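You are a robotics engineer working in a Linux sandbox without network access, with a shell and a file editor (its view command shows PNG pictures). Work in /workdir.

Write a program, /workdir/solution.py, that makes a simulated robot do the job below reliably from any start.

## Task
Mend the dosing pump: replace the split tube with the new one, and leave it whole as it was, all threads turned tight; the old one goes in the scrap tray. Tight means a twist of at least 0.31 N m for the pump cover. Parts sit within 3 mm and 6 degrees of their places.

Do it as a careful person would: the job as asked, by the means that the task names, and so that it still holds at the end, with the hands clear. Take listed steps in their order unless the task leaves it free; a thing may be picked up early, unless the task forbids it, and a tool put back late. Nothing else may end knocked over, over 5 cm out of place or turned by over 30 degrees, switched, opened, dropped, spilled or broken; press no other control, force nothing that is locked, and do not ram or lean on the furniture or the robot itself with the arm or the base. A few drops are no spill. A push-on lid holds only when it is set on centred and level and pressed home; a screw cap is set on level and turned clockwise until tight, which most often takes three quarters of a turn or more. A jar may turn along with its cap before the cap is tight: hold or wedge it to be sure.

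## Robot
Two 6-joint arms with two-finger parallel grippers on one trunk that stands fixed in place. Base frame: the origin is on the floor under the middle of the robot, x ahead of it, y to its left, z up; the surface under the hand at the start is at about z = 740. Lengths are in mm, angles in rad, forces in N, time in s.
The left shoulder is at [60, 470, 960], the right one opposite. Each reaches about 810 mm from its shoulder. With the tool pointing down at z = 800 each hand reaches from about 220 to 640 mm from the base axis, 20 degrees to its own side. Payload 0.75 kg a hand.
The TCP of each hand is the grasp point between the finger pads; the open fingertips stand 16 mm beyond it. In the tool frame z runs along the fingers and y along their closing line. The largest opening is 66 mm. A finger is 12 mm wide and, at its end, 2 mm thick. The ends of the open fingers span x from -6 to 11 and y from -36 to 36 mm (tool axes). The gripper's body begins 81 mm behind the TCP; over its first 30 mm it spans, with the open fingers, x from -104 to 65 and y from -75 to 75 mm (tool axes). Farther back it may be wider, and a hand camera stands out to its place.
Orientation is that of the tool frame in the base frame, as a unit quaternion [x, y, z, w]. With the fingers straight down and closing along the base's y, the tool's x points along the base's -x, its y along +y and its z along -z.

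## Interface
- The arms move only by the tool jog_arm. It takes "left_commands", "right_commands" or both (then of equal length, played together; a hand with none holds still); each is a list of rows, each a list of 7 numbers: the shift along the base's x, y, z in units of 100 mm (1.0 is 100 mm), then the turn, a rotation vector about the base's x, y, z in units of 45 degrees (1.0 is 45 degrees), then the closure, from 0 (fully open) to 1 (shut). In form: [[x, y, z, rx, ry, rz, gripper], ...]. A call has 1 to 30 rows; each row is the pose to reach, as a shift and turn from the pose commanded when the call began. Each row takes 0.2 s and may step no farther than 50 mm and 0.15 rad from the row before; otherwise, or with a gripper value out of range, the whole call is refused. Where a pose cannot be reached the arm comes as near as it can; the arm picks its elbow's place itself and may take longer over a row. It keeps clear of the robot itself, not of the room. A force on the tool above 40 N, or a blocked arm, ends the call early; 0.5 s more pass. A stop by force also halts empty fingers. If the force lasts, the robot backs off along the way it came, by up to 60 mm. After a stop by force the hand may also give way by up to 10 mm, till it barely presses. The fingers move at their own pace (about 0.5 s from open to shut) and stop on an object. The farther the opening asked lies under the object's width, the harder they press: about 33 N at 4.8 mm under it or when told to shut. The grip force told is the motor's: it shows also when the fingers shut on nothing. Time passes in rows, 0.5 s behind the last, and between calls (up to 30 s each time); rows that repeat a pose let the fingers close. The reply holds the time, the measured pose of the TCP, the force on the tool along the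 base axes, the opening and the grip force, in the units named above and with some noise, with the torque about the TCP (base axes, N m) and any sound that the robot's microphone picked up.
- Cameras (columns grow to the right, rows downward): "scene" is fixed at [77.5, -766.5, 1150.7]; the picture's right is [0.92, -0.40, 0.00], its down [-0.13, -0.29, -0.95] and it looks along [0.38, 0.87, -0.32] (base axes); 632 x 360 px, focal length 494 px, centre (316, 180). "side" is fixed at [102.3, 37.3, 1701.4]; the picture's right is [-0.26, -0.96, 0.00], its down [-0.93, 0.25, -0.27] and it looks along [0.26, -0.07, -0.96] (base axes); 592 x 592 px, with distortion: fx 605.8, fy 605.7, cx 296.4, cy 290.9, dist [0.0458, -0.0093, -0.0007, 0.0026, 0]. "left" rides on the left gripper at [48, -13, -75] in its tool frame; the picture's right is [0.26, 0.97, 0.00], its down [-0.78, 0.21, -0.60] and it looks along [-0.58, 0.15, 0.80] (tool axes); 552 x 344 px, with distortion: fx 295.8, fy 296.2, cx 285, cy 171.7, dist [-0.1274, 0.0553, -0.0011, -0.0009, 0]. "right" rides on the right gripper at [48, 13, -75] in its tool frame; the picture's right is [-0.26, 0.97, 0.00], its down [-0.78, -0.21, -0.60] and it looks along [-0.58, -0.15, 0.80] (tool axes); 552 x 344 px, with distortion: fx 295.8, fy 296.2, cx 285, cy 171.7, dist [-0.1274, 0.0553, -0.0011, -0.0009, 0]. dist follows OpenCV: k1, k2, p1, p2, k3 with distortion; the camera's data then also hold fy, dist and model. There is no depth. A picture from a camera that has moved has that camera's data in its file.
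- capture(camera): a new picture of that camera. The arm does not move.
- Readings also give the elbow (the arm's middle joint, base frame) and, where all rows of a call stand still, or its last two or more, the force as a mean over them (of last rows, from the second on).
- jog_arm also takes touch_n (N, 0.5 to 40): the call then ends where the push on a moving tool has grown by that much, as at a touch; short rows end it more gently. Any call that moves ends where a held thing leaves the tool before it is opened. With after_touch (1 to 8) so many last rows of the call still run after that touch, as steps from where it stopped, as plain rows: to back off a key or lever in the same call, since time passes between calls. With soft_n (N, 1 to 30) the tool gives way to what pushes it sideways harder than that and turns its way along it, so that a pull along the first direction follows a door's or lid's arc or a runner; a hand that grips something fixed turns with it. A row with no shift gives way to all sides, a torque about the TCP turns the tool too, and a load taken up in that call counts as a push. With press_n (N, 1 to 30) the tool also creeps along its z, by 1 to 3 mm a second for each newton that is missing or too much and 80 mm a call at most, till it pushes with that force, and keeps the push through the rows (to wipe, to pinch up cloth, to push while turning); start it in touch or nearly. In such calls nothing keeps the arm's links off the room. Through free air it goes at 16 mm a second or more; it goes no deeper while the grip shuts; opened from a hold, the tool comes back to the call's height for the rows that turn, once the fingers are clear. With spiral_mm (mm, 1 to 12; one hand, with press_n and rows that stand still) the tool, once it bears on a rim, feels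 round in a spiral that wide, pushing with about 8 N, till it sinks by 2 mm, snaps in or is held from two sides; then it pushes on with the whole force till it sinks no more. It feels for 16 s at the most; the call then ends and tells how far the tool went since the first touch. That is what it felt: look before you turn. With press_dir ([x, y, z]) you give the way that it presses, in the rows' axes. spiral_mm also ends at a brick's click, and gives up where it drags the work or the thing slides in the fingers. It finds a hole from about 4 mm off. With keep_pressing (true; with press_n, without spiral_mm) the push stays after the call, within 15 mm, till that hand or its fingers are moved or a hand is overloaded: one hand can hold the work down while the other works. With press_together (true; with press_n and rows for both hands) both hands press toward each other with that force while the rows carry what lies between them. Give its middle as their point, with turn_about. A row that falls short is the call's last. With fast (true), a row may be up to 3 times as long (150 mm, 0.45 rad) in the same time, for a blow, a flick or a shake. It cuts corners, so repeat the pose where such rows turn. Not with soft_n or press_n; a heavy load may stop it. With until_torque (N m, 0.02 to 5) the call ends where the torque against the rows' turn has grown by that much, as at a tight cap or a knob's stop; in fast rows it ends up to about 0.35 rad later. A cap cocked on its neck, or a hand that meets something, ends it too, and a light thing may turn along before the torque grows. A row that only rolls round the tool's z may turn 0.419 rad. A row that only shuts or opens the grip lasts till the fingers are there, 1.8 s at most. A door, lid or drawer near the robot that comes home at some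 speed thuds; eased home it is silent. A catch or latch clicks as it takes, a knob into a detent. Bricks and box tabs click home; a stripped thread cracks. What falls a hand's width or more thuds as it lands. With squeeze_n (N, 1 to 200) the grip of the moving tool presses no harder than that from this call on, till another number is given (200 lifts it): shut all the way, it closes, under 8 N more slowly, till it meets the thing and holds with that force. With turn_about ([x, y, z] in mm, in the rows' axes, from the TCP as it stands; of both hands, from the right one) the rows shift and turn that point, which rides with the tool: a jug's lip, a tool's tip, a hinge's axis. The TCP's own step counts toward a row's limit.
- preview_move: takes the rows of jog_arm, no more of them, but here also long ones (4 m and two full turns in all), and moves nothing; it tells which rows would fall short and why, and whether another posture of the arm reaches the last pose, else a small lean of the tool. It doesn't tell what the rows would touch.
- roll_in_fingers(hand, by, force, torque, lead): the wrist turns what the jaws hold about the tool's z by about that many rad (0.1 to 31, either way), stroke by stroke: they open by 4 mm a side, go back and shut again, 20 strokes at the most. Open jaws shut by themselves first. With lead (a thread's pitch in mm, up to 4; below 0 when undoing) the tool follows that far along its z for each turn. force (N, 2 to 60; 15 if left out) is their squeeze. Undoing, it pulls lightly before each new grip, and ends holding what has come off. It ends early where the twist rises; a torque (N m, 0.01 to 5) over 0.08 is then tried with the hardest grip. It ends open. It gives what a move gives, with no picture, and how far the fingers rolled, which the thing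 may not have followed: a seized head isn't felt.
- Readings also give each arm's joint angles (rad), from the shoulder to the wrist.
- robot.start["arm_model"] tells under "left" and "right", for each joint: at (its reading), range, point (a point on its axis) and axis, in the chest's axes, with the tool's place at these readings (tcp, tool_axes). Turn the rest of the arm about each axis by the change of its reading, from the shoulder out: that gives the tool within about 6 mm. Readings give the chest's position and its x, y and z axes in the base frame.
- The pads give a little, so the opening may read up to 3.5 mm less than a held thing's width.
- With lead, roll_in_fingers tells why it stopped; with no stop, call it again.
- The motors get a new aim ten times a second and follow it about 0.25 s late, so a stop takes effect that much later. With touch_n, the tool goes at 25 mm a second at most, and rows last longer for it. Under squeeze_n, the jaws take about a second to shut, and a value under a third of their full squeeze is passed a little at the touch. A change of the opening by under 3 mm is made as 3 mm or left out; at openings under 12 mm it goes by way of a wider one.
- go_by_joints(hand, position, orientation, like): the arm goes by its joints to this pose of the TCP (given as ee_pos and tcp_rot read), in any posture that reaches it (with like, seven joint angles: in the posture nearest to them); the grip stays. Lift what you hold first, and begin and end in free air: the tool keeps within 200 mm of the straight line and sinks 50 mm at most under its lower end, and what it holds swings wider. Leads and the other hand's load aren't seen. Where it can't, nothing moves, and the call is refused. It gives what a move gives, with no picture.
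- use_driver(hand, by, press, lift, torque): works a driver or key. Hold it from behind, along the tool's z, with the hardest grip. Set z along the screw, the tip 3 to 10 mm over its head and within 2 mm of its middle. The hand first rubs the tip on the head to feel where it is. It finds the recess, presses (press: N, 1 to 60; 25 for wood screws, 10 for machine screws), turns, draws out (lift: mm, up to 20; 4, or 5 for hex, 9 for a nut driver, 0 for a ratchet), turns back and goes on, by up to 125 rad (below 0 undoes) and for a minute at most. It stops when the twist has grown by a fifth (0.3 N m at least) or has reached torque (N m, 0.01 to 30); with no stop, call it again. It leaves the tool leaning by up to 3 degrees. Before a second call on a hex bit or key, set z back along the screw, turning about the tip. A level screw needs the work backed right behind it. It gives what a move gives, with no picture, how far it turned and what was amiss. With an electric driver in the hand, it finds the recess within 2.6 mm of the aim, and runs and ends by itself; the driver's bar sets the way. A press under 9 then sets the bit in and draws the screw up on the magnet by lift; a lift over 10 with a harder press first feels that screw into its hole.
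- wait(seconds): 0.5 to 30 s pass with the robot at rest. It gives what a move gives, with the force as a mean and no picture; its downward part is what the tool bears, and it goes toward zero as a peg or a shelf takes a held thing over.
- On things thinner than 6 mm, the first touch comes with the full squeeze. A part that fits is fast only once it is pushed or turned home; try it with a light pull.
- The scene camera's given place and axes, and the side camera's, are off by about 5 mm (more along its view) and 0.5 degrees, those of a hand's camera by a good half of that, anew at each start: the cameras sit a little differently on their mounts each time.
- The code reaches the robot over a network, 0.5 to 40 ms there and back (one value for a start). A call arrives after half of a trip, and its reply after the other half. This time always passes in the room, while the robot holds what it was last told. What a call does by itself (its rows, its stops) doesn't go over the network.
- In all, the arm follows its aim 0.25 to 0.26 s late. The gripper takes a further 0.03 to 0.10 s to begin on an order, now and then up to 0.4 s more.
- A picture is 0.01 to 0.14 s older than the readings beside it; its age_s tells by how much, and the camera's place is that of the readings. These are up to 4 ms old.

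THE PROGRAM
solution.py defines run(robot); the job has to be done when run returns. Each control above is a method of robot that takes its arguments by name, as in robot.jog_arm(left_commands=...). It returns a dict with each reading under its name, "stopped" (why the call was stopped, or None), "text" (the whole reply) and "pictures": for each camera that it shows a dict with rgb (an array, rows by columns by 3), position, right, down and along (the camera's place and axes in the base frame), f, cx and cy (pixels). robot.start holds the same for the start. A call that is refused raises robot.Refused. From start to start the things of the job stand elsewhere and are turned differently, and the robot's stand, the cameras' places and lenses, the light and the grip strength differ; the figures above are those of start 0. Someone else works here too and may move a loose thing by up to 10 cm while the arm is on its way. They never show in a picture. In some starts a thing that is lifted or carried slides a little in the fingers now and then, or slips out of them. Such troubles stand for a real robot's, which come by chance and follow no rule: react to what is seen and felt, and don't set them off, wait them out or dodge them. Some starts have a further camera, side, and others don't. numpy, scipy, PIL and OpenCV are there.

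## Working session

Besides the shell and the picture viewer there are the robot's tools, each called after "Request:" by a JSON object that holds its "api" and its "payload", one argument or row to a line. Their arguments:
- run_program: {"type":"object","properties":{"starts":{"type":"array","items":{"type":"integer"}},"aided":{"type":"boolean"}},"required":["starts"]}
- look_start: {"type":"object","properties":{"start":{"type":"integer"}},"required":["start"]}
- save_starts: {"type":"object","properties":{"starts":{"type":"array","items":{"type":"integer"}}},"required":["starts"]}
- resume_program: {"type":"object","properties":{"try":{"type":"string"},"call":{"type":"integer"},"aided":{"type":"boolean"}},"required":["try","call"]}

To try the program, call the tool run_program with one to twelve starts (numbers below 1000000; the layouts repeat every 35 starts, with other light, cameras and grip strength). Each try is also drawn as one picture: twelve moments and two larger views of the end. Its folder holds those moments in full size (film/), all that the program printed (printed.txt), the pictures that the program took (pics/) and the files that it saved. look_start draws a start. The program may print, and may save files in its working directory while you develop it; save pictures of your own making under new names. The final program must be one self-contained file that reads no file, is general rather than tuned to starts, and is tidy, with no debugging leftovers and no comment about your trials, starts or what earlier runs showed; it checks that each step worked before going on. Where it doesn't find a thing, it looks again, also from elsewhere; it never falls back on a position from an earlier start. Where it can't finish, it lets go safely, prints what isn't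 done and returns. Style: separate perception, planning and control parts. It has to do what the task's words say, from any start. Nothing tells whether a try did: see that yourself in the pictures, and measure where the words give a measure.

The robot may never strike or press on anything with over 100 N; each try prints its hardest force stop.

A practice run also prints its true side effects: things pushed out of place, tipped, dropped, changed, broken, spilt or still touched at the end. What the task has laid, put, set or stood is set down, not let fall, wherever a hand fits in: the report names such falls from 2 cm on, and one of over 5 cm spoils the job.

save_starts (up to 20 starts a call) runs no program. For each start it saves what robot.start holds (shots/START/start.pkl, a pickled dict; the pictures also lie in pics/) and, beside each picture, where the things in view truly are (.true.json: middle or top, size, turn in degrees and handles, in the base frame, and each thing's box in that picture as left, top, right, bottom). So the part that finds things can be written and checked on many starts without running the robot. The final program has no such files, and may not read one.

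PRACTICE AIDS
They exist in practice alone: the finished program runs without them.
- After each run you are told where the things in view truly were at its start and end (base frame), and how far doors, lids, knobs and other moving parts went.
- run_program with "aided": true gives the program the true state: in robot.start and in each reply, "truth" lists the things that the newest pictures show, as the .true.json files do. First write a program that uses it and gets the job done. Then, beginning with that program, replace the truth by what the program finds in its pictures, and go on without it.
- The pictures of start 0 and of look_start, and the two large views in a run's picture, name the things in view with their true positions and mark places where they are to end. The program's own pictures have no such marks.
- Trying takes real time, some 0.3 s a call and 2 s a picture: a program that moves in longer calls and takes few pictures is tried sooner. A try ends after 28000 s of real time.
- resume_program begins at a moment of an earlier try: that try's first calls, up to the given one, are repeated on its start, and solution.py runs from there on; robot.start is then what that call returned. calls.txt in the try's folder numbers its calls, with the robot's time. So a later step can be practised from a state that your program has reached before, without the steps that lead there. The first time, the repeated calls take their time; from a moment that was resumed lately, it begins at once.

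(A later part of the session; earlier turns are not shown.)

Request:
{"api": "run_program", "payload": {
  "starts": [141,71,36,106,140,35],
  "aided": true
}}

```text
start 141: the program ran to its end; ended at 459 s after 311 calls; force stops 0; side effects: none; picture: runs/049_start141/film.png
truly, at the start (base frame, mm): dosing pump middle [433.0, -14.0, 789.0], turned -95.0 degrees; new tube middle [373.0, 136.0, 760.0], turned -90.0 degrees; pump rotor middle [448.0, -15.0, 825.0], turned -95.0 degrees; pump cover middle [448.0, -15.0, 849.0], turned -95.0 degrees; split tube middle [420.0, -13.0, 822.0], turned -95.0 degrees; scrap tray top [429.0, -172.0, 749.0], turned -90.0 degrees; service tray middle [440.0, -24.0, 748.0], turned -90.0 degrees; scrap tray middle [429.0, -172.0, 760.0], turned -90.0 degrees; pump leaflet middle [757.0, 44.0, 873.0], turned -105.0 degrees; blue coupling middle [411.0, -441.0, 748.0], turned 0.0 degrees
truly, at the end (base frame, mm): dosing pump middle [436.0, -15.0, 789.0], turned -94.0 degrees; new tube middle [426.0, -14.0, 822.0], turned -95.0 degrees; pump rotor middle [451.0, -16.0, 825.0], turned -97.0 degrees; pump cover middle [451.0, -16.0, 850.0], turned -97.0 degrees; split tube middle [429.0, -174.0, 764.0], turned -91.0 degrees; scrap tray top [431.0, -171.0, 749.0], turned -90.0 degrees; blue coupling middle [411.0, -441.0, 748.0], turned 0.0 degrees; red coupling middle [497.0, -431.0, 748.0], turned 0.0 degrees; red coupling middle [368.0, -551.0, 748.0], turned 0.0 degrees; scrap tray middle [431.0, -171.0, 760.0], turned -90.0 degrees; black plug middle [325.0, -583.0, 748.0], turned -180.0 degrees; detergent pack middle [615.0, -454.0, 822.0], turned -90.0 degrees; rinse aid pack middle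 [615.0, -555.0, 822.0], turned -90.0 degrees; blue hose middle [412.0, -675.0, 744.0]
END 311 calls 459.3 s; cpu 21 new tubeT(0 1 0|t0 y-1) rotorT(-0 0 0|t0 y-3)

start 71: the program ran to its end; ended at 522 s after 355 calls; force stops 0; side effects: none; picture: runs/049_start71/film.png
truly, at the start (base frame, mm): dosing pump middle [433.0, -14.0, 789.0], turned -95.0 degrees; new tube middle [373.0, 136.0, 760.0], turned -90.0 degrees; pump rotor middle [448.0, -15.0, 825.0], turned -95.0 degrees; pump cover middle [448.0, -15.0, 849.0], turned -95.0 degrees; split tube middle [420.0, -13.0, 822.0], turned -95.0 degrees; scrap tray top [429.0, -172.0, 749.0], turned -90.0 degrees; service tray middle [440.0, -24.0, 748.0], turned -90.0 degrees; scrap tray middle [429.0, -172.0, 760.0], turned -90.0 degrees
truly, at the end (base frame, mm): dosing pump middle [438.0, -18.0, 789.0], turned -94.0 degrees; new tube middle [427.0, -17.0, 822.0], turned -95.0 degrees; pump rotor middle [453.0, -19.0, 825.0], turned -96.0 degrees; pump cover middle [453.0, -19.0, 850.0], turned 83.0 degrees; split tube middle [435.0, -172.0, 764.0], turned -91.0 degrees; scrap tray top [431.0, -173.0, 749.0], turned -90.0 degrees; blue coupling middle [411.0, -441.0, 748.0], turned 0.0 degrees; red coupling middle [497.0, -431.0, 748.0], turned 0.0 degrees; red coupling middle [368.0, -551.0, 748.0], turned 0.0 degrees; scrap tray middle [431.0, -173.0, 760.0], turned -90.0 degrees; black plug middle [325.0, -583.0, 748.0], turned 180.0 degrees; detergent pack middle [614.0, -454.0, 822.0], turned -90.0 degrees; rinse aid pack middle [614.0, -555.0, 822.0], turned -90.0 degrees; blue hose middle [412.0, -675.0, 744.0]
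END 355 calls 521.6 s; cpu 28 new tubeT(0 1 0|t0 y-1) rotorT(1 -1 0|t0 y-2)

start 36: the program ran to its end; ended at 522 s after 358 calls; force stops 0; side effects: none; picture: runs/049_start36/film.png
truly, at the start (base frame, mm): dosing pump middle [433.0, -14.0, 789.0], turned -95.0 degrees; new tube middle [373.0, 136.0, 760.0], turned -90.0 degrees; pump rotor middle [448.0, -15.0, 825.0], turned -95.0 degrees; pump cover middle [448.0, -15.0, 849.0], turned -95.0 degrees; split tube middle [420.0, -13.0, 822.0], turned -95.0 degrees; scrap tray top [429.0, -172.0, 749.0], turned -90.0 degrees; service tray middle [440.0, -24.0, 748.0], turned -90.0 degrees; scrap tray middle [429.0, -172.0, 760.0], turned -90.0 degrees; blue coupling middle [411.0, -441.0, 748.0], turned 0.0 degrees; pump leaflet middle [757.0, 44.0, 873.0], turned -105.0 degrees; red coupling middle [497.0, -431.0, 748.0], turned 0.0 degrees
truly, at the end (base frame, mm): dosing pump middle [434.0, -12.0, 789.0], turned -95.0 degrees; new tube middle [424.0, -11.0, 822.0], turned -95.0 degrees; pump rotor middle [449.0, -14.0, 825.0], turned -94.0 degrees; pump cover middle [449.0, -14.0, 850.0], turned -114.0 degrees; split tube middle [431.0, -171.0, 764.0], turned -90.0 degrees; scrap tray top [431.0, -171.0, 749.0], turned -90.0 degrees; blue coupling middle [411.0, -441.0, 748.0], turned 0.0 degrees; red coupling middle [497.0, -431.0, 748.0], turned 0.0 degrees; red coupling middle [368.0, -551.0, 748.0], turned 0.0 degrees; scrap tray middle [431.0, -171.0, 760.0], turned -90.0 degrees; black plug middle [325.0, -583.0, 748.0], turned 180.0 degrees; detergent pack middle [614.0, -454.0, 822.0], turned -90.0 degrees; blue coupling middle [454.0, -601.0, 748.0], turned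 0.0 degrees; rinse aid pack middle [614.0, -555.0, 822.0], turned -90.0 degrees; blue hose middle [412.0, -675.0, 744.0]
Setback: the new tube is not where it was.
END 358 calls 522.0 s; cpu 27 new tubeT(-0 1 0|t0 y0) rotorT(-0 0 0|t0 y1)

start 106: the program ran to its end; ended at 452 s after 314 calls; force stops 0; side effects: none; picture: runs/049_start106/film.png
truly, at the start (base frame, mm): dosing pump middle [433.0, -14.0, 789.0], turned -95.0 degrees; new tube middle [373.0, 136.0, 760.0], turned -90.0 degrees; pump rotor middle [448.0, -15.0, 825.0], turned -95.0 degrees; pump cover middle [448.0, -15.0, 849.0], turned -95.0 degrees; split tube middle [420.0, -13.0, 822.0], turned -95.0 degrees; scrap tray top [429.0, -172.0, 749.0], turned -90.0 degrees; scrap tray middle [429.0, -172.0, 760.0], turned -90.0 degrees; service tray middle [440.0, -24.0, 748.0], turned -90.0 degrees; blue coupling middle [411.0, -441.0, 748.0], turned 0.0 degrees
truly, at the end (base frame, mm): dosing pump middle [433.0, -13.0, 789.0], turned -95.0 degrees; new tube middle [423.0, -12.0, 822.0], turned -95.0 degrees; pump rotor middle [448.0, -15.0, 825.0], turned -92.0 degrees; pump cover middle [448.0, -14.0, 850.0], turned -97.0 degrees; split tube middle [430.0, -172.0, 764.0], turned -91.0 degrees; scrap tray top [430.0, -171.0, 749.0], turned -90.0 degrees; blue coupling middle [411.0, -441.0, 748.0], turned 0.0 degrees; red coupling middle [497.0, -431.0, 748.0], turned 0.0 degrees; red coupling middle [368.0, -551.0, 748.0], turned 0.0 degrees; scrap tray middle [430.0, -171.0, 760.0], turned -90.0 degrees; black plug middle [325.0, -583.0, 748.0], turned 180.0 degrees; detergent pack middle [614.0, -454.0, 822.0], turned -90.0 degrees; blue coupling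 middle [454.0, -601.0, 748.0], turned 0.0 degrees; rinse aid pack middle [614.0, -555.0, 822.0], turned -90.0 degrees; blue hose middle [412.0, -675.0, 744.0]
END 314 calls 451.8 s; cpu 19 new tubeT(-0 2 0|t0 y0) rotorT(1 0 0|t0 y3)

start 140: the program ran to its end; ended at 483 s after 318 calls; force stops 0; side effects: none; picture: runs/049_start140/film.png
truly, at the start (base frame, mm): dosing pump middle [355.0, -15.0, 789.0], turned -91.0 degrees; new tube middle [329.0, 113.0, 760.0], turned -88.0 degrees; pump rotor middle [370.0, -15.0, 825.0], turned -91.0 degrees; pump cover middle [370.0, -15.0, 849.0], turned -91.0 degrees; split tube middle [342.0, -14.0, 822.0], turned -91.0 degrees; scrap tray top [397.0, -193.0, 749.0], turned -88.0 degrees; scrap tray middle [397.0, -193.0, 760.0], turned -88.0 degrees; service tray middle [402.0, -45.0, 748.0], turned -88.0 degrees; pump leaflet middle [710.0, -104.0, 873.0], turned -96.0 degrees; blue coupling middle [361.0, -491.0, 748.0], turned 0.0 degrees; red coupling middle [447.0, -481.0, 748.0], turned 0.0 degrees
truly, at the end (base frame, mm): dosing pump middle [356.0, -14.0, 789.0], turned -91.0 degrees; new tube middle [345.0, -15.0, 822.0], turned -90.0 degrees; pump rotor middle [370.0, -15.0, 825.0], turned -91.0 degrees; pump cover middle [371.0, -15.0, 850.0], turned -92.0 degrees; split tube middle [400.0, -196.0, 764.0], turned -87.0 degrees; scrap tray top [398.0, -193.0, 749.0], turned -88.0 degrees; blue coupling middle [361.0, -491.0, 748.0], turned 0.0 degrees; scrap tray middle [398.0, -193.0, 760.0], turned -88.0 degrees; red coupling middle [447.0, -481.0, 748.0], turned 0.0 degrees; detergent pack middle [565.0, -504.0, 822.0], turned -90.0 degrees; red coupling middle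 [318.0, -601.0, 748.0], turned 0.0 degrees; black plug middle [275.0, -633.0, 748.0], turned -180.0 degrees; rinse aid pack middle [565.0, -605.0, 822.0], turned -90.0 degrees; blue coupling middle [404.0, -651.0, 748.0], turned 0.0 degrees; service tray middle [403.0, -44.0, 748.0], turned -88.0 degrees
END 318 calls 483.4 s; cpu 29 new tubeT(-0 2 0|t0 y1) rotorT(-0 -0 0|t0 y0)

start 35: the program ran to its end; ended at 464 s after 312 calls; force stops 0; side effects: none; picture: runs/049_start35/film.png
truly, at the start (base frame, mm): dosing pump middle [355.0, -15.0, 789.0], turned -91.0 degrees; new tube middle [329.0, 113.0, 760.0], turned -88.0 degrees; pump rotor middle [370.0, -15.0, 825.0], turned -91.0 degrees; pump cover middle [370.0, -15.0, 849.0], turned -91.0 degrees; split tube middle [342.0, -15.0, 822.0], turned -91.0 degrees; scrap tray top [397.0, -193.0, 749.0], turned -88.0 degrees; scrap tray middle [397.0, -193.0, 760.0], turned -88.0 degrees; service tray middle [402.0, -45.0, 748.0], turned -88.0 degrees; detergent pack middle [564.0, -505.0, 822.0], turned -90.0 degrees; red coupling middle [447.0, -481.0, 748.0], turned 0.0 degrees; pump leaflet middle [710.0, -104.0, 873.0], turned -96.0 degrees; blue coupling middle [361.0, -491.0, 748.0], turned 0.0 degrees; rinse aid pack middle [564.0, -606.0, 822.0], turned -90.0 degrees
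truly, at the end (base frame, mm): dosing pump middle [356.0, -14.0, 789.0], turned -91.0 degrees; new tube middle [345.0, -15.0, 822.0], turned -91.0 degrees; pump rotor middle [370.0, -15.0, 825.0], turned -91.0 degrees; pump cover middle [371.0, -15.0, 850.0], turned -93.0 degrees; split tube middle [398.0, -196.0, 764.0], turned -89.0 degrees; scrap tray top [398.0, -193.0, 749.0], turned -88.0 degrees; blue coupling middle [361.0, -491.0, 748.0], turned 0.0 degrees; scrap tray middle [398.0, -193.0, 760.0], turned -88.0 degrees; red coupling middle [447.0, -481.0, 748.0], turned 0.0 degrees; detergent pack middle [564.0, -505.0, 822.0], turned -90.0 degrees; red coupling middle [318.0, -601.0, 748.0], turned 0.0 degrees; black plug middle [275.0, -633.0, 748.0], turned 180.0 degrees; rinse aid pack middle [564.0, -606.0, 822.0], turned -90.0 degrees; blue coupling middle [404.0, -651.0, 748.0], turned 0.0 degrees; service tray middle [403.0, -45.0, 748.0], turned -88.0 degrees
END 312 calls 464.0 s; cpu 30 new tubeT(0 1 0|t0 y0) rotorT(-0 -1 0|t0 y0)
```

```bash
cd /workdir && cat lg.sh && cat dev.py && tail -n 70 runs/049_start36/printed.txt | cut -c1-220
```

```text
#!/bin/bash
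# lg.sh run [grep -v pattern]
grep -v "${2:-settle\|level\|   fit}" /workdir/runs/$1/dev.txt | sed 's/STOP stopped in row \([0-9]*\).*as much as was asked.*/STOP row \1/; s/-0\.0/0.0/g' | cut -c1-165


# ======================= dev only =======================
import pickle, time, traceback
np.set_printoptions(suppress=True,precision=2,linewidth=200)
import builtins
OUT=[]
def print(*a):
    OUT.append(' '.join(str(x) for x in a))
    if OUT[-1].startswith(('Setback','Not done','END','Traceback')): builtins.print(OUT[-1][-600:])
TRUTH={}; LOG=[]; MOVES=[]; FITS=[]; N=[0]; SEEN=[{}]; JOB=[None]; T0=time.time()
NAMES={PACK:'detergent pack',PUMP:'dosing pump',SCRAP_TRAY:'scrap tray',OLD_TUBE:'split tube',NEW_TUBE:'new tube',ROTOR:'pump rotor',COVER:'pump cover'}
def true_pose(part,T):
    t=T.get(NAMES[part])
    if not t: return None
    dz,dy={PACK:(83,0),PUMP:(18,15),SCRAP_TRAY:(-15,0),OLD_TUBE:(-15,27.1),NEW_TUBE:(-15,27.1),ROTOR:(-18,0),COVER:(-42.5,0)}[part]
    return upright(np.add(t['centre'],(0,0,dz)),np.radians(t['yaw']))@pose((0,dy,0))
def say(m):
    l,y=lean_and_yaw(m); return '(%.1f %.1f %.1f|%.1f %.1f %.1f)'%(*m[:3,3],*np.degrees([l[0],l[1],y]))
def saytool(m): return say(m@pose(rotation=TOOL_DOWN))
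def tsay(part):
    t=SEEN[0].get(NAMES[part]); 
    return 'T'+say(true_pose(part,SEEN[0])).split('|')[0].replace('.0','')+'|t%d y%d)'%(t['tilt'],t['yaw']) if t else 'T-'
def trel(part):
    a,b=true_pose(PUMP,TRUTH),true_pose(part,TRUTH)
    if a is None or b is None: return ''
    r=inverse(a)@b; return 'T(%.0f %.0f %.0f|t%d y%.0f)'%(*r[:3,3],TRUTH[NAMES[part]]['tilt'],np.degrees(yaw_of(r)))
def wrapm(cls,name):
    def deco(f):
        old=getattr(cls,name); setattr(cls,name,lambda self,*a,**k:f(old,self,*a,**k)); return f
    return deco
@wrapm(Link,'call')
def _(old,self,name,**k):
    r=old(self,name,**k); N[0]+=1
    if name=='capture':
        SEEN[0]={t['name']:t for t in r.get('truth',[]) if 'centre' in t}; TRUTH.update(SEEN[0])
    extra=[l for l in r['text'].split('\n') if l and not l.startswith(('left_','right_','chest','time_s','left joints','right joints','stopped','picture','truth','stops so far'))]
    if r.get('stopped'): print(f'[{N[0]}] STOP',r['stopped'][:60] if 'as much as was asked' in r['stopped'] and N[0]>70 else r['stopped'][:400])
    if extra and name!='capture': print(f'[{N[0]}] TEXT',extra)
    return r
@wrapm(Arm,'look')
def _(old,self):
    p=old(self); p.n=N[0]; j=JOB[0]
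    LOG.append(dict(n=N[0],side=self.side,camera=p.camera,mount=self.mount,opening=self.opening,truth=SEEN[0],poses={k.name:v for k,v in j.scene.poses.items()},mounted=[k.name for k in j.scene.mounted],load=self.load and self.load.name,joints=self.joints,errors=self.reading_errors,data={k:v for k,v in self.link.readings['pictures'][self.side].items() if k!='rgb'}))
    return p
@wrapm(Arm,'send')
def _(old,self,commands,rest=1,**k):
    a=(self.side,self.commanded_joints(),self.joints,self.slack.copy())
    try: return old(self,commands,rest,**k)
    finally: MOVES.append(a+(self.commanded_joints(),self.joints,self.link.readings['stopped'],len(commands),self.load and self.load.name,N[0],self.reading('ft_force'),self.reading('moment'),self.kinematics.sag(self.joints)-self.kinematics.sag(a[2])))
def show(arm,tag):
    print(f'[{N[0]}] {tag} {arm.side[0]}',saytool(arm.pose),'s%d'%arm.kinematics.span(arm.pose),'F',*np.round(arm.reading('ft_force')).astype(int),'M',*arm.reading('moment'),'tw%.2f'%arm.twist,'w',arm.opening)
@wrapm(Arm,'settle')
def _(old,self,goal,tol,tries=5):
    n=N[0]; old(self,goal,tol,tries); g=self.kinematics.within_reach(goal)
    print('   settle',N[0]-n,'tol',tol,(g[:3,3]-self.pose[:3,3]).round(1),np.degrees(length(rotvec(g@inverse(self.pose)))).round(1))
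for _n in ('close_on','roll','lower','press'):
    @wrapm(Arm,_n)
    def _(old,self,*a,_n=_n,**k):
        r=old(self,*a,**k); show(self,_n); return r
@wrapm(Arm,'level')
def _(old,self,seen,h):
    r=old(self,seen,h); print('   level',self.side,(self.reading_errors*1000).round()); return r
@wrapm(Scene,'fit')
def _(old,self,picture,part,guess,search,frame=None):
    f=old(self,picture,part,guess,search,frame); FITS.append((picture.n,part.name,guess,search and tuple(search),frame,tuple(f)))
    if search is HUNG: print('      hung %.2f/%d c%.2f'%(f.share,f.edges,f.colour),say(inverse(self.poses[PUMP])@f.pose))
    return f
VERBOSE=[True]
@wrapm(Job,'offset_in_pump')
def _(old,self,part):
    VERBOSE[0]=False; n=len(FITS)
    try: r=old(self,part)
    finally: VERBOSE[0]=True
    print(f'[{N[0]}] rel {part.name}',say(r),trel(part),*['%.2f'%f[5][2] for f in FITS[n:]],'F',*np.round(self.arm.reading('ft_force')).astype(int)); return r
@wrapm(Scene,'hangs_on_rotor')
def _(old,self,*a):
    r=old(self,*a); print('   hangs',r,'rotor',say(self.in_pump(ROTOR)),trel(ROTOR),'tube',trel(OLD_TUBE)); return r
@wrapm(Scene,'fits_anywhere')
def _(old,self,picture,part):
    v=VERBOSE[0]; VERBOSE[0]=False; r=old(self,picture,part); VERBOSE[0]=v
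    if part is not PACK: print(f'   anywhere{picture.n} {part.name}',*['%.2f/%d c%.2f %s'%(f.share,f.edges,f.colour,say(f.pose)) for f in sorted(r,key=lambda f:-f.share)[:2]],tsay(part))
    return r
@wrapm(Scene,'accept')
def _(old,self,part,fits,**k):
    r=old(self,part,fits,**k)
    if (VERBOSE[0] or not r) and (r or part is not PACK): print(f'   fit{N[0]} {part.name}',*['%.2f/%d c%.2f'%(f.share,f.edges,f.colour) for f in fits[:3]],say(self.poses[part]) if r else 'NOT SEEN',tsay(part))
    return r
_spot=plan_spot
def plan_spot(arm,scene,room,*a):
    r=_spot(arm,scene,room,*a); print('   spot',r,r is not None and 'room %.0f'%room[np.unravel_index(length(TABLE_GRID-r).argmin(),room.shape)]); return r
_plan=plan_hold
def plan_hold(arms,scene,part,target,former):
    c=_plan(arms,scene,part,target,former); arm,hold,h=c; print('   plan',part.name,arm.side,saytool(hold),'half' if h else '',[int(arm.kinematics.span(p@hold)) for p in (scene.poses[part]@lifted(0,h),target) if p is not None]); return c
_carry=plan_carry
def plan_carry(arm,scene,goal):
    r=_carry(arm,scene,goal); print('   carry',*[m[:3,3].round().astype(int) for m in [arm.pose]+r]); return r
def run(robot):
    try:
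        JOB[0]=Job(robot); print('mounts',[a.mount[:3,3] for a in JOB[0].arms]); JOB[0].run()
    except Exception: print(traceback.format_exc())
    finally:
        pickle.dump(dict(log=LOG,moves=MOVES,fits=FITS),open('log.pkl','wb')); print('END',N[0],'calls',JOB[0].arms[0].link.readings['time_s'],'s; cpu',round(time.process_time()),*[p.name+trel(p) for p in (NEW_TUBE,ROTOR)])
        open('dev.txt','w').write('\n'.join(OUT)+'\n')
Setback: the new tube is not where it was.
END 358 calls 522.0 s; cpu 27 new tubeT(-0 1 0|t0 y0) rotorT(-0 0 0|t0 y1)
```

```bash
cd /workdir && cat src/3_planning.py && cat src/1_models.py
```

```text
# =============================================================================
# Planning
# =============================================================================

WRIST = 199.7           # from the TCP back to the middle of the wrist
SPAN_LIMIT = 600.0      # from the shoulder to the wrist, with the elbow still bent
ROLL_LIMIT = 2.95

Choice = namedtuple("Choice", "arm hold half_turn")


def wrist_of(tool):
    return tool[:3, 3] - WRIST * tool[:3, 2]


def straight_path(start, goal, turns=0, step=30, angle=0.12):
    """Poses that lead the wrist along a straight line; the tool turns the short way plus some full turns."""
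    (lean, yaw), (last_lean, last_yaw) = (lean_and_yaw(m @ pose(rotation=TOOL_DOWN)) for m in (start, goal))
    way, tipping = wrist_of(goal) - wrist_of(start), length(last_lean - lean)
    turning = wrap(last_yaw - yaw) + 2 * np.pi * turns
    count = int(max((length(way) + WRIST * tipping) / step, (tipping + abs(turning)) / angle)) + 1
    poses = []
    for t in np.linspace(0, 1, count + 1)[1:]:
        tool = aim((0, 0, 0), yaw + t * turning, lean + t * (last_lean - lean))
        poses.append(moved(tool, wrist_of(start) + t * way - wrist_of(tool)))
    return poses


class Kinematics:
    """The joints of one arm."""

    def __init__(self, start, side):
        model = start["arm_model"][side]
        self.used = [index for index, axis in enumerate(model["axis"]) if np.any(axis)]
        self.zero, self.ranges = np.array(model["at"])[self.used], np.array(model["range"])[self.used]
        self.points = np.array(model["point"])[self.used] + start["chest position"]
        self.axes = unit(np.array(model["axis"])[self.used])
        self.tool = pose(np.add(model["tcp"], start["chest position"]),
                         Rotation.from_matrix(np.transpose(model["tool_axes"])).as_matrix())
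        self.shoulder = self.points[1]
        self.outward = np.sign(self.shoulder[1])

    def chain(self, joints):
        """The tool's pose, and each joint's axis with a point on it."""
        m, axes, points = np.eye(4), [], []
        for point, axis, rotation in zip(self.points, self.axes, turn(self.axes * (joints - self.zero)[:, None])):
            axes.append(m[:3, :3] @ axis)
            points.append(apply(m, point))
            m = m @ pose(point - rotation @ point, rotation)
        return m @ self.tool, np.array(axes), np.array(points)

    def forward(self, joints):
        return self.chain(joints)[0]

    def refine(self, goal, joints):
        """The joint angles for a pose near that of the given ones."""
        for _ in range(40):
            tool, axes, points = self.chain(joints)
            error = np.r_[goal[:3, 3] - tool[:3, 3], WRIST * rotvec(goal @ inverse(tool))]
            jacobian = np.c_[np.cross(axes, tool[:3, 3] - points), WRIST * axes].T
            step = np.linalg.solve(jacobian.T @ jacobian + 2 * np.eye(6), jacobian.T @ error)
            joints = joints + step / max(1, np.abs(step).max() / 0.3)
            joints[2] = max(joints[2], 0.24)
            if np.abs(step).max() < 5e-5:
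                break
        return joints

    def follow(self, goal, joints):
        """The joint angles that the short way to a pose would end in if the roll joint had no stop."""
        for waypoint in straight_path(self.forward(joints), goal, step=200, angle=0.8):
            joints = self.refine(waypoint, joints)
        return joints

    def solve(self, goal, joints):
        joints = self.follow(goal, joints)
        return np.r_[joints[:5], wrap(joints[5])]

    def path(self, start, goal, joints):
        """A straight path from a pose with these joint angles; it turns the way that avoids the roll joint's stop."""
        return straight_path(start, goal, round(self.roll_of(self.follow(goal, joints)) / (2 * np.pi)))

    def sag(self, joints):
        """How far the arm's weight bends each joint away from its command."""
        tool, _, points = self.chain(joints)
        outward = unit((wrist_of(tool) - self.shoulder) * (1, 1, 0))
        to_tool, to_wrist = (tool[:3, 3] - points) @ outward, (wrist_of(tool) - points) @ outward
        return -1e-3 * ((0, 0.03, 0.018, 0, 0, 0) * to_wrist + (0, 0.01, 0.01, 0, 0.03, 0) * to_tool
                        + (0, 0, 0, 0, 2, 0))

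    def roll_of(self, joints):
        """The last joint's angle, counted clockwise from above."""
        return joints[5] * np.sign(self.axes[5] @ self.tool[:3, 2])

    def span(self, tool):
        return length(wrist_of(tool) - self.shoulder)

    def within_reach(self, tool):
        """The pose, leaning outward by as little as lets the arm reach it."""
        axis = unit(np.cross(tool[:3, 3] - self.shoulder, (0, 0, 1)))
        for _ in range(200):
            if self.span(tool) <= SPAN_LIMIT:
                break
            tool = pivoted(tool, 0.004 * axis, tool[:3, 3])
        return tool

    def allows(self, tool):
        tool = self.within_reach(tool)
        joints = self.solve(tool, self.zero)
        margin = np.minimum(joints - self.ranges[:, 0], self.ranges[:, 1] - joints)
        return margin.min() > 0.2 and length(self.forward(joints)[:3, 3] - tool[:3, 3]) < 1


def hand_clearance(scene, part, tool):
    """How near the opened hand comes to the table and to everything but the part."""
    points = apply(tool, hand_points(part.opening))
    return min([points[:, 2].min() - TABLE_Z] + [
        other.shape.clearance(apply(inverse(m), points))
        for other, m in scene.poses.items() if other is not part and other not in scene.mounted])


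def awkwardness(arm, scene, part, tool):
    """A cost for an arm that is stretched or folded, and for a hand that has no room."""
    span = arm.kinematics.span(moved(tool, (0, 0, 30)))
    crowding = max(2 - hand_clearance(scene, part, tool), 0)
    return (max(span - 550, 310 - span, 0) / 30) ** 2 + span / 2000 + 2 * crowding


def headroom(scene, load, points):
    """How far points could sink and still pass safely over the table and the parts under them."""
    room = points[:, 2].min() - (TABLE_Z + 40)
    for part, m in scene.poses.items():
        over = (np.abs(apply(inverse(m), points) - part.middle) < part.size / 2 + 25)[:, :2].all(1)
        if part is not load and over.any():
            room = min(room, points[over, 2].min() - (scene.top_of(part) + 18))
    return room


def plan_transit(arm, scene, goal):
    """The corners of an empty hand's way to a goal: up, over everything known, and down."""
    safe = max(map(scene.top_of, scene.poses), default=TABLE_Z) + 36
    return [at_height(m, safe) for m in (arm.pose, goal) if m[2, 3] < safe - 5] + [goal]


def plan_carry(arm, scene, goal):
    """The corners of a held part's way to a goal. It keeps low, so that the part cannot fall far."""
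    points = np.vstack([hand_points(arm.load.width), apply(arm.load_pose, arm.load.bulk)])
    steps = [arm.pose] + arm.kinematics.path(arm.pose, goal, arm.joints)
    lowest = [step[2, 3] - headroom(scene, arm.load, apply(step, points)) for step in steps]
    legs = np.maximum(lowest[:-1], lowest[1:]).clip(min(arm.pose[2, 3], goal[2, 3]))
    legs = np.minimum(np.maximum.accumulate(legs), np.maximum.accumulate(legs[::-1])[::-1])
    corners = []
    for _, stretch in groupby(range(len(legs)), key=lambda leg: (legs.max() - legs[leg]) // 25):
        stretch = list(stretch)
        corners += [at_height(steps[end], legs[stretch].max()) for end in (stretch[0], stretch[-1] + 1)]
    return corners + [goal]


def plan_hold(arms, scene, part, target=None, former=None):
    """The arm, and the tool's pose in the part's frame, that take a part where it is and bring it to a target.

    The tool may lean about its closing line to gain reach or room, best with the camera on the upper side.
    A twofold part may be taken for its half turn. A former choice stands unless another is clearly better.
    """
    halves = (0, np.pi) if part.twofold and target is not None and not scene.is_on_pump(part) else (0,)
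    options = []
    for arm, half, yaw, lean in product(arms, halves, part.grips, np.radians(np.arange(-25, 50, 5))):
        hold = aim(part.handle, yaw) @ pose(rotation=turn((0, lean, 0)))
        tools = [scene.poses[part] @ lifted(0, half) @ hold] + ([] if target is None else [target @ hold])
        if max(map(arm.kinematics.span, tools)) < SPAN_LIMIT + 15:
            cost = (lean / (0.35 if lean > 0 else 0.18)) ** 2 + sum(awkwardness(arm, scene, part, m) for m in tools)
            cost += half / 2
            cost -= former is not None and arm is former.arm and not half and np.allclose(hold, former.hold)
            options.append((cost, tools, Choice(arm, hold, half)))
    for _, tools, choice in sorted(options, key=lambda option: option[0]):
        if all(map(choice.arm.kinematics.allows, tools)):
            return choice
    raise Setback(f"no hand can move the {part.name}")


def plan_spot(arm, scene, room, radius, spare=0.0):
    """A free place on the near part of the table for a round thing, if possible leaving room for a spare radius."""
    span = length(table_grid(TABLE_Z + 40 + WRIST) - arm.kinematics.shoulder)
    ahead = TABLE_GRID[..., 0] - scene.poses[SCRAP_TRAY][0, 3]
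    allowed = (span > 250) & (span < 550) & (ahead > -112) & (ahead < 15) & (room > 15)
    places, room = TABLE_GRID[allowed][::3], room[allowed][::3]
    if not (room > radius - 6).any():
        return None
    left_over = np.minimum(room, length(places[:, None] - places) - radius).max(1) - spare
    margin = np.minimum(np.minimum(room - radius, np.maximum(left_over, 0)), 25)
    return places[np.argmax(margin - 0.03 * length(places - scene.poses[PUMP][:2, 3]) - 0.03 * ahead[allowed][::3])]


def plan_parking(arm, scene, part, place):
    """A held part's pose at a place, such that the hand keeps toward the robot and the pump and turns little."""
    options, grip = [], yaw_of(inverse(arm.load_pose) @ pose(rotation=TOOL_DOWN))
    for yaw in np.radians((0, 90, 180, 270)):
        target = upright((*place, TABLE_Z - part.foot), yaw - grip)
        tool = arm.tool_for(target)
        extent = (apply(tool, GRIPPER_BODY)[:, :2] * (1, arm.kinematics.outward)).max(0).sum()
        twirl = abs(arm.kinematics.roll_of(arm.kinematics.solve(tool, arm.joints)) - arm.rolled)
        cost = awkwardness(arm, scene, part, tool) + extent / 30 + twirl / 3 + 50 * (not arm.kinematics.allows(tool))
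        options.append((cost, target))
    return min(options, key=lambda option: option[0])[1]


def plan_way_in(part, hold):
    """The poses in the pump's frame that lead a part into its place; it is lined up at the first.

    The tube's block has little room between its guides. It goes in with one end low, slides
    against the guide on that side, and only then comes level. The cover's thread is a little
    short of a full turn, so it is set on slightly ahead.
    """
    if part is ROTOR:
        return [lifted(23), lifted(12), lifted(-4)]
    if part is COVER:
        return [lifted(10, -0.12), lifted(0, -0.12)]
    high = np.sign(hold[0, 0])
    tipped = pivoted(lifted(0, 0.03 * high), (0, -0.12 * high, 0), part.handle * (1, 1, 0))
    return [moved(tipped, (0, 0, 14)), moved(tipped, (0, 0, 5.5)), moved(tipped, (-6 * high, 0, 5.5)),
            pose((-4 * high, 0, -1)), lifted(-2)]


def plan_twists(rolled):
    """Turns to either side and back that stay clear of the roll joint's stop."""
    return np.sign(rolled) * np.array([0.55, max(-0.3, min(abs(rolled) - ROLL_LIMIT, 0)), 0])


def plan_wing_grip(arm, cover, direction):
    """The tool's pose on the cover's wing that leaves the wrist the longest turn (1: to undo)."""
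    tools = [arm.kinematics.within_reach(cover @ aim(COVER.handle, yaw)) for yaw in COVER.grips]
    rolls = [arm.kinematics.roll_of(arm.kinematics.solve(tool, arm.kinematics.zero)) for tool in tools]
    return tools[np.argmax([direction * roll if abs(roll) < ROLL_LIMIT else -np.inf for roll in rolls])]


def plan_undo_stroke(wound, stroke):
    """How far to undo the cover in one grip, given how far it is wound on and how far the wrist goes.

    A loose cover that is let go catches its thread again and then jams if turned further back.
    So the last stroke leads from well inside the thread to beyond its end.
    """
    if wound < 0.2:
        return 0.0
    return wound + 0.6 if stroke > wound + 0.6 else min(stroke, wound - 1.2)


def plan_views(arms, near):
    """Arms and tool poses that look down on the table, those with the best view of a point first."""
    spots = [np.array(spot) for spot in product((230, 330, 430), range(-480, 481, 120))]
    spots.sort(key=lambda spot: length((spot + (90, 0) - near[:2]) * (1.5, 1)))
    views = []
    for x, y in spots:
        arm = min(arms, key=lambda arm: arm.kinematics.span(aim((x, y, 1000))))
        if 250 < arm.kinematics.span(aim((x, y, 1000))) - 60:
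            views.append((arm, arm.kinematics.within_reach(aim((x, y, 1000)))))
    return views


# =============================================================================
# The parts and the hand
# =============================================================================
# The pump's frame lies on top of its body, in the middle of the ring; the tube's
# block points along -y. A part that sits in its place has this same frame.

TABLE_Z, TRAY_Z, PUMP_Z = 740.0, 745.0, 807.0
PITCH, THREAD_TURN = 4.0, 2 * np.pi
THREAD_START = 4.0      # height of the cover when it lies loose on its thread
FULL_OPENING = 66.0

WHITE, GREY, BLACK, FINGER, BROWN, CREAM, YELLOW, BLUE, STEEL, RED = range(10)
COLOURS = np.array([(0.92, 0.92, 0.92), (0.56, 0.575, 0.61), (0.21, 0.215, 0.225), (0.11, 0.11, 0.11),
                    (0.5, 0.37, 0.26), (0.91, 0.885, 0.77), (0.82, 0.7, 0.27), (0.18, 0.33, 0.63),
                    (0.65, 0.68, 0.7), (0.83, 0.23, 0.2)])


class Part:
    """A thing of the job.

    foot: height of its underside in its own frame.
    twofold: whether it looks the same after a half turn.
    radius: how much room it takes on the table.
    blur: how far its edges may seem to lie off its outline (px).
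    proof: the share of its outline that has to be found in a picture.
    handle, grips: where the fingers take it, and the hand's yaws there (degrees; at 0 they close along y).
    width, opening: its thickness there, and how far the fingers open for it.
    """

    def __init__(self, name, solids, foot=0.0, twofold=False, radius=0.0, gloss=0.0, blur=0.6, proof=0.45,
                 handle=(0, 0, 0), grips=(0, 180), width=0.0, opening=FULL_OPENING):
        self.name, self.shape, self.foot, self.twofold = name, Shape(solids, gloss), foot, twofold
        self.radius, self.blur, self.proof = radius, blur, proof
        self.handle, self.grips, self.width, self.opening = np.array(handle, float), np.radians(grips), width, opening
        low, high = self.shape.points.min(0), self.shape.points.max(0)
        self.middle, self.size = (low + high) / 2, high - low
        self.bulk = np.vstack([self.shape.points, prism(radius, (foot,), 16)])

    def clamped(self, held):
        """Its pose in the tool's frame once the pads have centred it and lie flat on it."""
        face = max((held[:3, :3] @ turn((0, 0, yaw))[:, 1] for yaw in self.grips), key=lambda normal: normal[1])
        handle = apply(held, self.handle)
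        return moved(pivoted(held, np.cross(face, (0, 1, 0)), handle), (0, -handle[1], 0))


def pump_solids():
    ring = curved_wall((37, 43.1), (0, 25.7), (-40.5, 220.5), 20)
    divider = box((-9.7, 9.7), (-42, -36.4), (0, 25.7))
    guides = [box(x, (-82, -60.5), (0, 8)) for x in ((31.5, 35.8), (-35.8, -31.5))]
    return ([(GREY, box((-65, 65), (-87.5, 57.5), (-60, 0), 4.3)),
             (STEEL, box((-3.4, 3.4), (-3.4, 3.4), (18.5, 19)))]
            + [(BLACK, solid) for solid in ring + [divider] + guides])


def tube_solids(material):
    loop = [(29.7 * np.cos(a), 29.7 * np.sin(a)) for a in np.radians(np.linspace(-38.1, 218.1, 19))]
    path = np.array([(x, y, 5.4) for x, y in [(21, -64.5), (21, -26)] + loop + [(-21, -26), (-21, -64.5)]])
    block = box((-30, 30), (-79, -64.5), (0, 32.2), 2)
    return [(material, solid) for solid in [block] + hose(path, 5)]


def rotor_solids():
    pins = [(STEEL, prism(2.5, (18, 18.3), 12, (x, 0))) for x in (-18, 18)]
    return [(YELLOW, prism(31.8, (14.5, 18), 40)), (YELLOW, prism(10.7, (18, 36), 10))] + pins


def scrap_tray_solids():
    sides = [box(x, (-105, 105), (0, 30)) for x in ((-57.5, -54.5), (54.5, 57.5))]
    ends = [box((-57.5, 57.5), y, (0, 30)) for y in ((-105, -102), (102, 105))]
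    return [(RED, solid) for solid in [box((-57.5, 57.5), (-105, 105), (0, 4))] + sides + ends]


PUMP = Part("pump", pump_solids(), foot=TRAY_Z - PUMP_Z)
SCRAP_TRAY = Part("scrap tray", scrap_tray_solids(), twofold=True)
# The detergent pack stands tall beside the work and is known by its red top.
PACK = Part("pack", [(RED, box((-46, 46), (-59.5, 59.5), (-1, 0))), (WHITE, box((-54, 54), (-67, 67), (-165, -8)))],
            foot=-160, twofold=True, radius=110, proof=0.78)
OLD_TUBE = Part("split tube", tube_solids(BROWN), handle=(0, -71.75, 26), width=14, opening=34)
NEW_TUBE = Part("new tube", tube_solids(CREAM), handle=(0, -71.75, 26), width=14, opening=34)
# The rotor's knob has ten flats; the fingers take two of them.
ROTOR = Part("rotor", rotor_solids(), twofold=True, radius=32, proof=0.58,
             handle=(0, 0, 37), grips=(-18, 18, 162, 198), width=20, opening=38)
# The cover is clear, so only its blue wing is modelled. Seen edge-on, the wing's sides mostly mirror the light.
WING = [(BLUE, box((-30, 30), (-5.6, 5.6), (43.5, 66), 2.4))]
MATT_WING = Shape(WING)
COVER = Part("cover", WING, foot=19, twofold=True, radius=48, gloss=0.14, blur=2.5, proof=0.68,
             handle=(0, 0, 63), width=11, opening=40)

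# One finger in the tool's frame, measured from its pad.
BLADE = np.array([(-0.85, 0.06, 16.1), (9.1, 0.06, 16.1), (-0.85, 1.92, 16.1), (9.1, 1.92, 16.1),
                  (-21.05, 5.63, -40), (20.25, 13.6, -40), (-21.05, 25, -40), (20.25, 26.45, -40)])
KNUCKLE = np.array([(x, y, z) for y in (9, 25) for x, z in
                    ((14, -30), (21, -37), (28, -45), (30, -52), (27, -60), (20, -72), (-10, -72), (-10, -36))]
                   + [(-25, 6, -42), (-25, 8, -72), (8, 5.5, -40)])
BLADES = {side: Shape([(FINGER, BLADE * (1, side, 1))]) for side in (1, -1)}
KNUCKLES = {side: Shape([(FINGER, KNUCKLE * (1, side, 1))]) for side in (1, -1)}
GRIPPER_BODY = np.array(list(product(np.linspace(-104, 65, 12), np.linspace(-75, 75, 11), (-81, -111))))


def placed_fingers(shapes, tool, opening):
    return [(shape, tool @ pose((0, side * opening / 2, 0))) for side, shape in shapes.items()]


def hand_points(opening):
    """Points on the fingers and on the gripper's body, in the tool's frame."""
    finger = np.vstack([np.linspace(BLADE[:4], BLADE[4:], 6).reshape(-1, 3), KNUCKLE]) + (0, opening / 2, 0)
    return np.vstack([finger, finger * (1, -1, 1), GRIPPER_BODY])
```

```bash
cd /workdir && ./lg.sh 049_start36 | tail -n 42; echo ------; ./lg.sh 049_start71 | tail -n 60
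```

```text
[230] press r (436.8 -5.0 844.5|15.5 -6.1 -111.9) s549 F -4 -7 23 M -0.39 0.5 0.01 tw-0.10 w 20.2
[234] rel rotor (0.7 -0.1 1.6|-1.3 -3.9 -0.1) T(-1 -0 1|t4 y1) 0.83 0.68 F -2 -2 3
   anywhere239 pump 0.73/540 c0.57 (436.4 -6.6 806.7|0.1 -0.1 -93.8) T(447.9 -15.3 807|t0 y-95)
[239] rel rotor (-0.2 0.3 1.7|-0.1 -0.1 -5.3) T(-0 0 0|t0 y-5) 0.72 0.73 0.92 0.92 F 1 1 -4
   plan rotor right (0.0 0.0 37.0|6.2 19.0 -18.0)  [535, 536]
   plan rotor right (0.0 0.0 37.0|6.2 19.0 -18.0)  [535, 536]
[255] close_on r (436.1 -7.5 843.9|17.4 -9.1 -117.0) s535 F 2 2 0 M 0.12 0.05 0.1 tw0.09 w 20.0
[256] rel rotor (0.1 0.3 0.4|0.3 0.0 -4.7) T(-0 0 0|t1 y-5) 0.87 0.74 F 2 2 0
[259] press r (436.5 -7.0 843.6|17.7 -9.4 -117.1) s534 F 2 4 7 M -0.37 0.26 0.08 tw0.06 w 20.0
[262] press r (437.1 -6.3 843.4|18.8 -10.1 -117.1) s531 F -9 -10 22 M -0.55 0.48 0.19 tw0.12 w 20.0
[266] rel rotor (0.3 0.4 1.3|0.2 -1.3 -5.1) T(-0 0 1|t3 y1) 0.75 0.76 F -5 -5 3
[268] rel rotor (0.4 0.1 1.0|-0.6 -2.4 -0.5) T(-0 0 1|t3 y3) 0.79 0.74 F -9 -10 13
   anywhere273 pump 0.70/564 c0.57 (436.7 -6.7 806.9|-0.1 -0.1 -93.8) T(448.9 -14.3 807|t0 y-95)
[273] rel rotor (0.1 0.4 1.5|-0.1 0.0 0.7) T(-0 0 0|t0 y1) 0.70 0.70 0.88 0.89 F -1 -1 -5
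Done: fit the rotor.
   plan cover right (0.0 0.0 63.0|0.0 15.0 0.0)  [307, 565]
   plan cover right (0.0 0.0 63.0|0.0 15.0 0.0)  [307, 567]
[287] close_on r (350.1 -320.5 782.5|14.9 -0.5 -91.2) s305 F -3 -1 3 M 0.0 0.1 -0.11 tw-0.13 w 10.9
   carry [ 350 -321  782] [ 350 -321  823] [ 357 -294  823] [ 357 -294  842] [ 394 -162  842] [ 394 -162  906] [437  -4 906] [437  -4 917]
[295] rel cover (-2.0 -0.9 48.2|-0.4 0.0 0.2) T(-3 -0 48|t1 y0) 0.96 0.96 0.60 F -12 -14 -3
[298] rel cover (-0.6 0.1 33.6|0.1 0.1 0.0) T(-1 -0 34|t1 y0) 0.89 0.89 0.47 F 13 15 -1
[303] rel cover (0.2 -1.3 10.4|-0.1 -0.1 -7.1) T(-0 -1 10|t1 y-7) 0.91 0.91 0.50 F -5 -6 0
[308] rel cover (0.9 -0.7 12.2|-0.1 -0.4 -7.1) T(-0 0 12|t1 y-7) 0.90 0.90 0.51 F -11 -12 1
[310] rel cover (-0.7 -0.2 9.6|-0.1 0.2 -6.8) T(-1 -0 10|t1 y-7) 0.89 0.90 0.48 F 2 4 2
[311] press r (437.9 -4.2 874.1|14.9 -2.7 -100.9) s564 F 0 2 8 M 0.01 0.16 0.07 tw-0.11 w 10.9
[312] rel cover (-0.7 0.0 5.5|-0.2 0.0 -7.1) T(-1 -0 6|t2 y-7) 0.87 0.90 0.51 F 0 2 8
   anywhere318 pump 0.67/551 c0.39 (437.3 -4.7 806.8|0.0 -0.2 -94.0) T(448.9 -14.3 807|t0 y-95)
[318] rel cover (0.6 0.2 5.3|-0.3 -0.1 -7.4) T(-0 0 4|t0 y-7) 0.67 0.67 1.00 1.00 F 0 -1 0
   anywhere321 pump 0.61/571 c0.35 (437.2 -6.2 806.6|0.3 -0.4 -94.0) T(448.9 -14.3 807|t0 y-95)
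[322] roll r (429.9 -34.7 940.5|1.9 -1.4 73.3) s591 F -11 -13 -3 M 0.07 -0.1 0.07 tw0.07 w 65.9
[329] close_on r (434.8 -6.3 873.4|2.0 -1.4 78.9) s598 F -10 -10 0 M 0.2 0.06 0.07 tw0.07 w 11.0
[332] press r (435.6 -5.9 872.5|2.2 -1.7 78.9) s598 F 8 12 9 M -0.42 0.43 0.07 tw0.07 w 11.0
[334] roll r (434.5 -7.9 870.0|2.0 -1.7 -117.4) s596 F 6 7 9 M -0.46 0.32 0.16 tw0.16 w 11.0
   anywhere343 pump 0.69/542 c0.41 (434.3 -7.0 806.8|0.0 -0.1 -94.1) T(448.9 -14.3 807|t0 y-95)
[344] roll r (421.4 -31.0 935.6|1.1 -1.6 57.6) s588 F 2 2 -2 M 0.03 -0.13 0.15 tw0.15 w 66.0
[349] close_on r (434.9 -6.1 871.6|1.6 -1.3 62.6) s599 F -12 -15 -1 M 0.32 0.02 0.09 tw-0.10 w 11.0
[352] STOP stopped in row 14 (right hand): the torque grew by the amount asked; the commanded pose is now the measured one
[352] roll r (435.4 -6.0 869.3|0.9 -1.0 -114.0) s602 F 10 12 3 M -0.15 0.15 -0.12 tw-0.12 w 11.0
[353] roll r (435.4 -6.1 869.3|1.0 -1.1 -113.9) s601 F 10 13 4 M -0.35 0.29 0.48 tw0.48 w 11.0
[354] roll r (435.3 -5.9 869.4|0.8 -0.8 -114.6) s603 F -9 -14 -4 M 0.15 0.01 0.69 tw0.69 w 11.0
Done: screw the cover on tight.
END 358 calls 522.0 s; cpu 27 new tubeT(-0 1 0|t0 y0) rotorT(-0 0 0|t0 y1)
------
   carry [387 123 771] [387 123 876] [378   0 876] [378   0 880]
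[172] rel new tube (1.3 -0.2 48.1|-0.1 0.2 0.7) T(1 -1 47|t0 y1) 0.81 0.83 F -2 2 -4
[175] rel new tube (-0.9 -0.7 34.8|-0.2 0.2 -0.3) T(-1 -1 35|t0 y0) 0.84 0.86 F -2 1 0
[178] rel new tube (-1.1 1.1 15.0|-0.2 -6.4 2.0) T(-3 -0 15|t7 y2) 0.72 0.79 F 11 -13 -3
[181] rel new tube (-0.1 -0.3 14.1|-0.1 -6.6 1.9) T(-2 -1 14|t8 y2) 0.73 0.78 F 10 -12 -3
[187] press l (376.7 1.2 833.0|-11.1 0.0 88.5) s538 F -4 6 12 M 0.59 0.37 0.08 tw0.15 w 13.8
[188] rel new tube (-0.3 -2.0 1.0|-0.2 0.6 0.0) T(-1 -2 0|t1 y0) 0.87 0.92 F -4 6 12
[191] rel new tube (-0.1 -1.7 1.2|-0.2 0.7 -0.1) T(0 -2 0|t1 y0) 0.86 0.91 F -6 6 3
[193] rel new tube (-0.6 -1.6 0.6|-0.4 1.1 -0.1) T(-1 -2 0|t0 y0) 0.88 0.89 F -10 11 7
[199] rel new tube (-0.1 -1.6 1.7|-0.2 0.0 -0.2) T(-1 -2 0|t0 y0) 0.85 0.87 0.96 F -2 3 -4
Done: fit the new tube.
   plan rotor left (0.0 0.0 37.0|6.2 -19.0 -162.0)  [283, 555]
   plan rotor left (0.0 0.0 37.0|6.2 -19.0 -162.0)  [283, 560]
[211] close_on l (317.9 433.7 776.6|20.0 -0.1 -90.5) s278 F 1 -1 2 M 0.04 -0.13 0.08 tw0.03 w 20.0
   carry [318 434 777] [318 434 822] [337 371 822] [337 371 847] [416 120 847] [416 120 901] [455  -5 901] [455  -5 891]
[219] rel rotor (8.0 1.5 47.3|2.4 -6.2 0.1) T(6 0 47|t6 y0) 0.89 0.95 F 1 -3 2
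[222] rel rotor (0.2 -2.4 32.4|0.2 0.0 -0.1) T(0 -3 32|t1 y0) 0.89 0.88 F 5 -5 -2
[225] rel rotor (0.1 0.3 23.4|-0.3 1.0 -0.3) T(-0 0 22|t1 y0) 0.82 0.85 F 0 -2 2
[227] press l (455.2 -6.6 849.7|-13.9 -4.3 108.3) s579 F 2 -4 8 M 0.33 0.15 0.14 tw0.15 w 20.0
[228] rel rotor (0.0 0.3 4.8|-0.1 -0.4 -0.2) T(-0 0 4|t1 y0) 0.84 0.85 F 2 -4 8
[228] press l (455.2 -6.6 849.7|-13.9 -4.3 108.3) s579 F 2 -4 8 M 0.33 0.15 0.14 tw0.15 w 20.0
[233] press l (456.7 -9.6 844.5|-15.2 -5.2 108.4) s576 F -1 1 23 M 0.5 0.38 0.03 tw0.08 w 20.0
[237] rel rotor (-0.2 -0.1 0.6|-0.3 0.8 2.7) T(-0 0 0|t1 y2) 0.83 0.78 F -5 3 4
[239] rel rotor (0.0 0.1 1.0|-0.2 -0.1 2.9) T(-0 1 0|t1 y-1) 0.83 0.79 F -8 6 14
[245] rel rotor (0.0 -0.3 1.7|-0.1 -0.5 4.0) T(-0 0 0|t0 y3) 0.75 0.91 0.90 F 9 -10 2
   plan rotor left (0.0 0.0 37.0|6.2 -19.0 -162.0)  [562, 564]
   plan rotor left (0.0 0.0 37.0|6.2 -19.0 -162.0)  [562, 561]
[255] close_on l (455.1 -8.8 844.8|-18.6 -7.2 111.3) s561 F -12 13 1 M 0.09 0.07 0.09 tw-0.10 w 20.0
[256] rel rotor (0.4 0.2 0.7|0.0 -0.2 3.2) T(1 0 0|t1 y2) 0.84 0.78 F -12 13 1
[258] press l (455.6 -9.3 844.6|-18.7 -7.2 111.3) s561 F 4 -2 10 M 0.44 0.23 -0.12 tw0.09 w 20.0
[263] press l (456.4 -11.4 843.8|-19.7 -7.8 110.8) s559 F -6 9 23 M 0.74 0.51 -0.16 tw0.08 w 19.7
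[267] rel rotor (-0.9 -0.1 0.3|0.1 1.8 2.8) T(1 0 0|t2 y0) 0.76 0.78 F -5 4 2
[269] rel rotor (-0.1 -0.1 0.6|0.1 0.8 0.2) T(1 0 0|t1 y-3) 0.78 0.79 F -7 9 11
[274] rel rotor (-0.2 -0.2 1.2|0.1 0.1 -2.9) T(-0 0 0|t0 y-3) 0.74 0.89 0.87 F 0 0 -4
Done: fit the rotor.
   plan cover left (0.0 0.0 63.0|0.0 -15.0 180.0)  [284, 590]
   plan cover left (0.0 0.0 63.0|0.0 -25.0 180.0) half [402, 570]
[287] close_on l (339.5 304.8 783.9|-0.5 25.0 1.1) s398 F 3 0 3 M 0.24 0.04 0.07 tw0.17 w 11.1
   carry [339 305 784] [339 305 830] [403 138 830] [403 138 911] [462 -10 911] [462 -10 919]
[293] rel cover (2.1 8.4 49.1|0.5 -0.1 0.1) T(2 7 48|t1 y-180) 1.00 1.00 0.56 F -14 13 -3
[296] rel cover (2.3 -2.3 34.6|-0.3 -0.3 0.0) T(3 -3 34|t2 y-180) 1.00 1.00 0.57 F 14 -15 -1
[301] rel cover (-0.9 -1.7 7.6|-0.3 0.2 -7.1) T(-1 -2 8|t1 y173) 1.00 1.00 0.61 F -11 10 1
[306] rel cover (-0.4 -0.3 10.4|-0.1 0.2 -7.1) T(-0 0 10|t0 y173) 1.00 1.00 0.71 F -4 3 -5
[307] press l (456.0 -8.6 876.2|-25.3 2.9 83.7) s573 F 8 -7 8 M 0.47 0.1 -0.15 tw0.07 w 10.8
[308] rel cover (0.0 0.3 3.9|-0.1 -0.1 -6.7) T(-0 0 4|t0 y173) 1.00 1.00 0.68 F 8 -7 8
[314] rel cover (0.0 0.2 4.8|0.3 -0.1 -6.6) T(-0 0 4|t0 y173) 0.77 1.00 1.00 F -1 1 -4
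   anywhere317 pump T(452 -19 807|t0 y-94)
[318] roll r (445.6 -38.2 935.3|3.3 -3.5 78.4) s588 F -5 -6 -1 M 0.06 0.04 0.12 tw0.12 w 65.9
[325] close_on r (439.1 -14.2 872.1|1.1 -0.6 80.5) s599 F -12 -13 3 M 0.02 0.05 -0.14 tw-0.14 w 10.8
[326] press r (439.3 -14.0 872.0|1.1 -0.6 80.4) s599 F -2 -2 10 M -0.23 0.2 -0.12 tw-0.12 w 10.8
[328] roll r (439.6 -13.5 869.5|1.0 -0.8 -118.2) s599 F -10 -12 6 M 0.09 0.02 0.21 tw0.21 w 10.8
   anywhere336 pump 0.70/537 c0.39 (438.9 -14.5 806.9|-0.2 0.1 -93.1) T(453 -19 807|t0 y-94)
[337] roll r (426.5 -36.0 943.1|-0.1 -0.4 56.7) s596 F 12 14 1 M -0.12 0.01 0.09 tw0.09 w 65.9
[345] close_on r (440.0 -12.5 872.4|0.9 -0.9 61.8) s601 F -12 -14 0 M 0.01 0.07 0.08 tw0.08 w 10.8
[348] STOP stopped in row 11 (right hand): the torque grew by the amount asked; the commanded pose is now the measured one
[348] roll r (439.7 -13.2 870.3|0.7 -0.5 -97.3) s601 F -13 -14 -5 M 0.25 0.0 0.05 tw0.05 w 11.1
[349] roll r (440.0 -13.1 870.3|0.8 -0.6 -97.1) s600 F 11 12 4 M -0.21 0.24 0.26 tw0.26 w 11.1
[350] roll r (440.0 -13.0 870.3|1.0 -0.6 -97.3) s600 F 11 13 5 M -0.15 0.24 0.57 tw0.57 w 11.1
Done: screw the cover on tight.
END 355 calls 521.6 s; cpu 28 new tubeT(0 1 0|t0 y-1) rotorT(1 -1 0|t0 y-2)
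```

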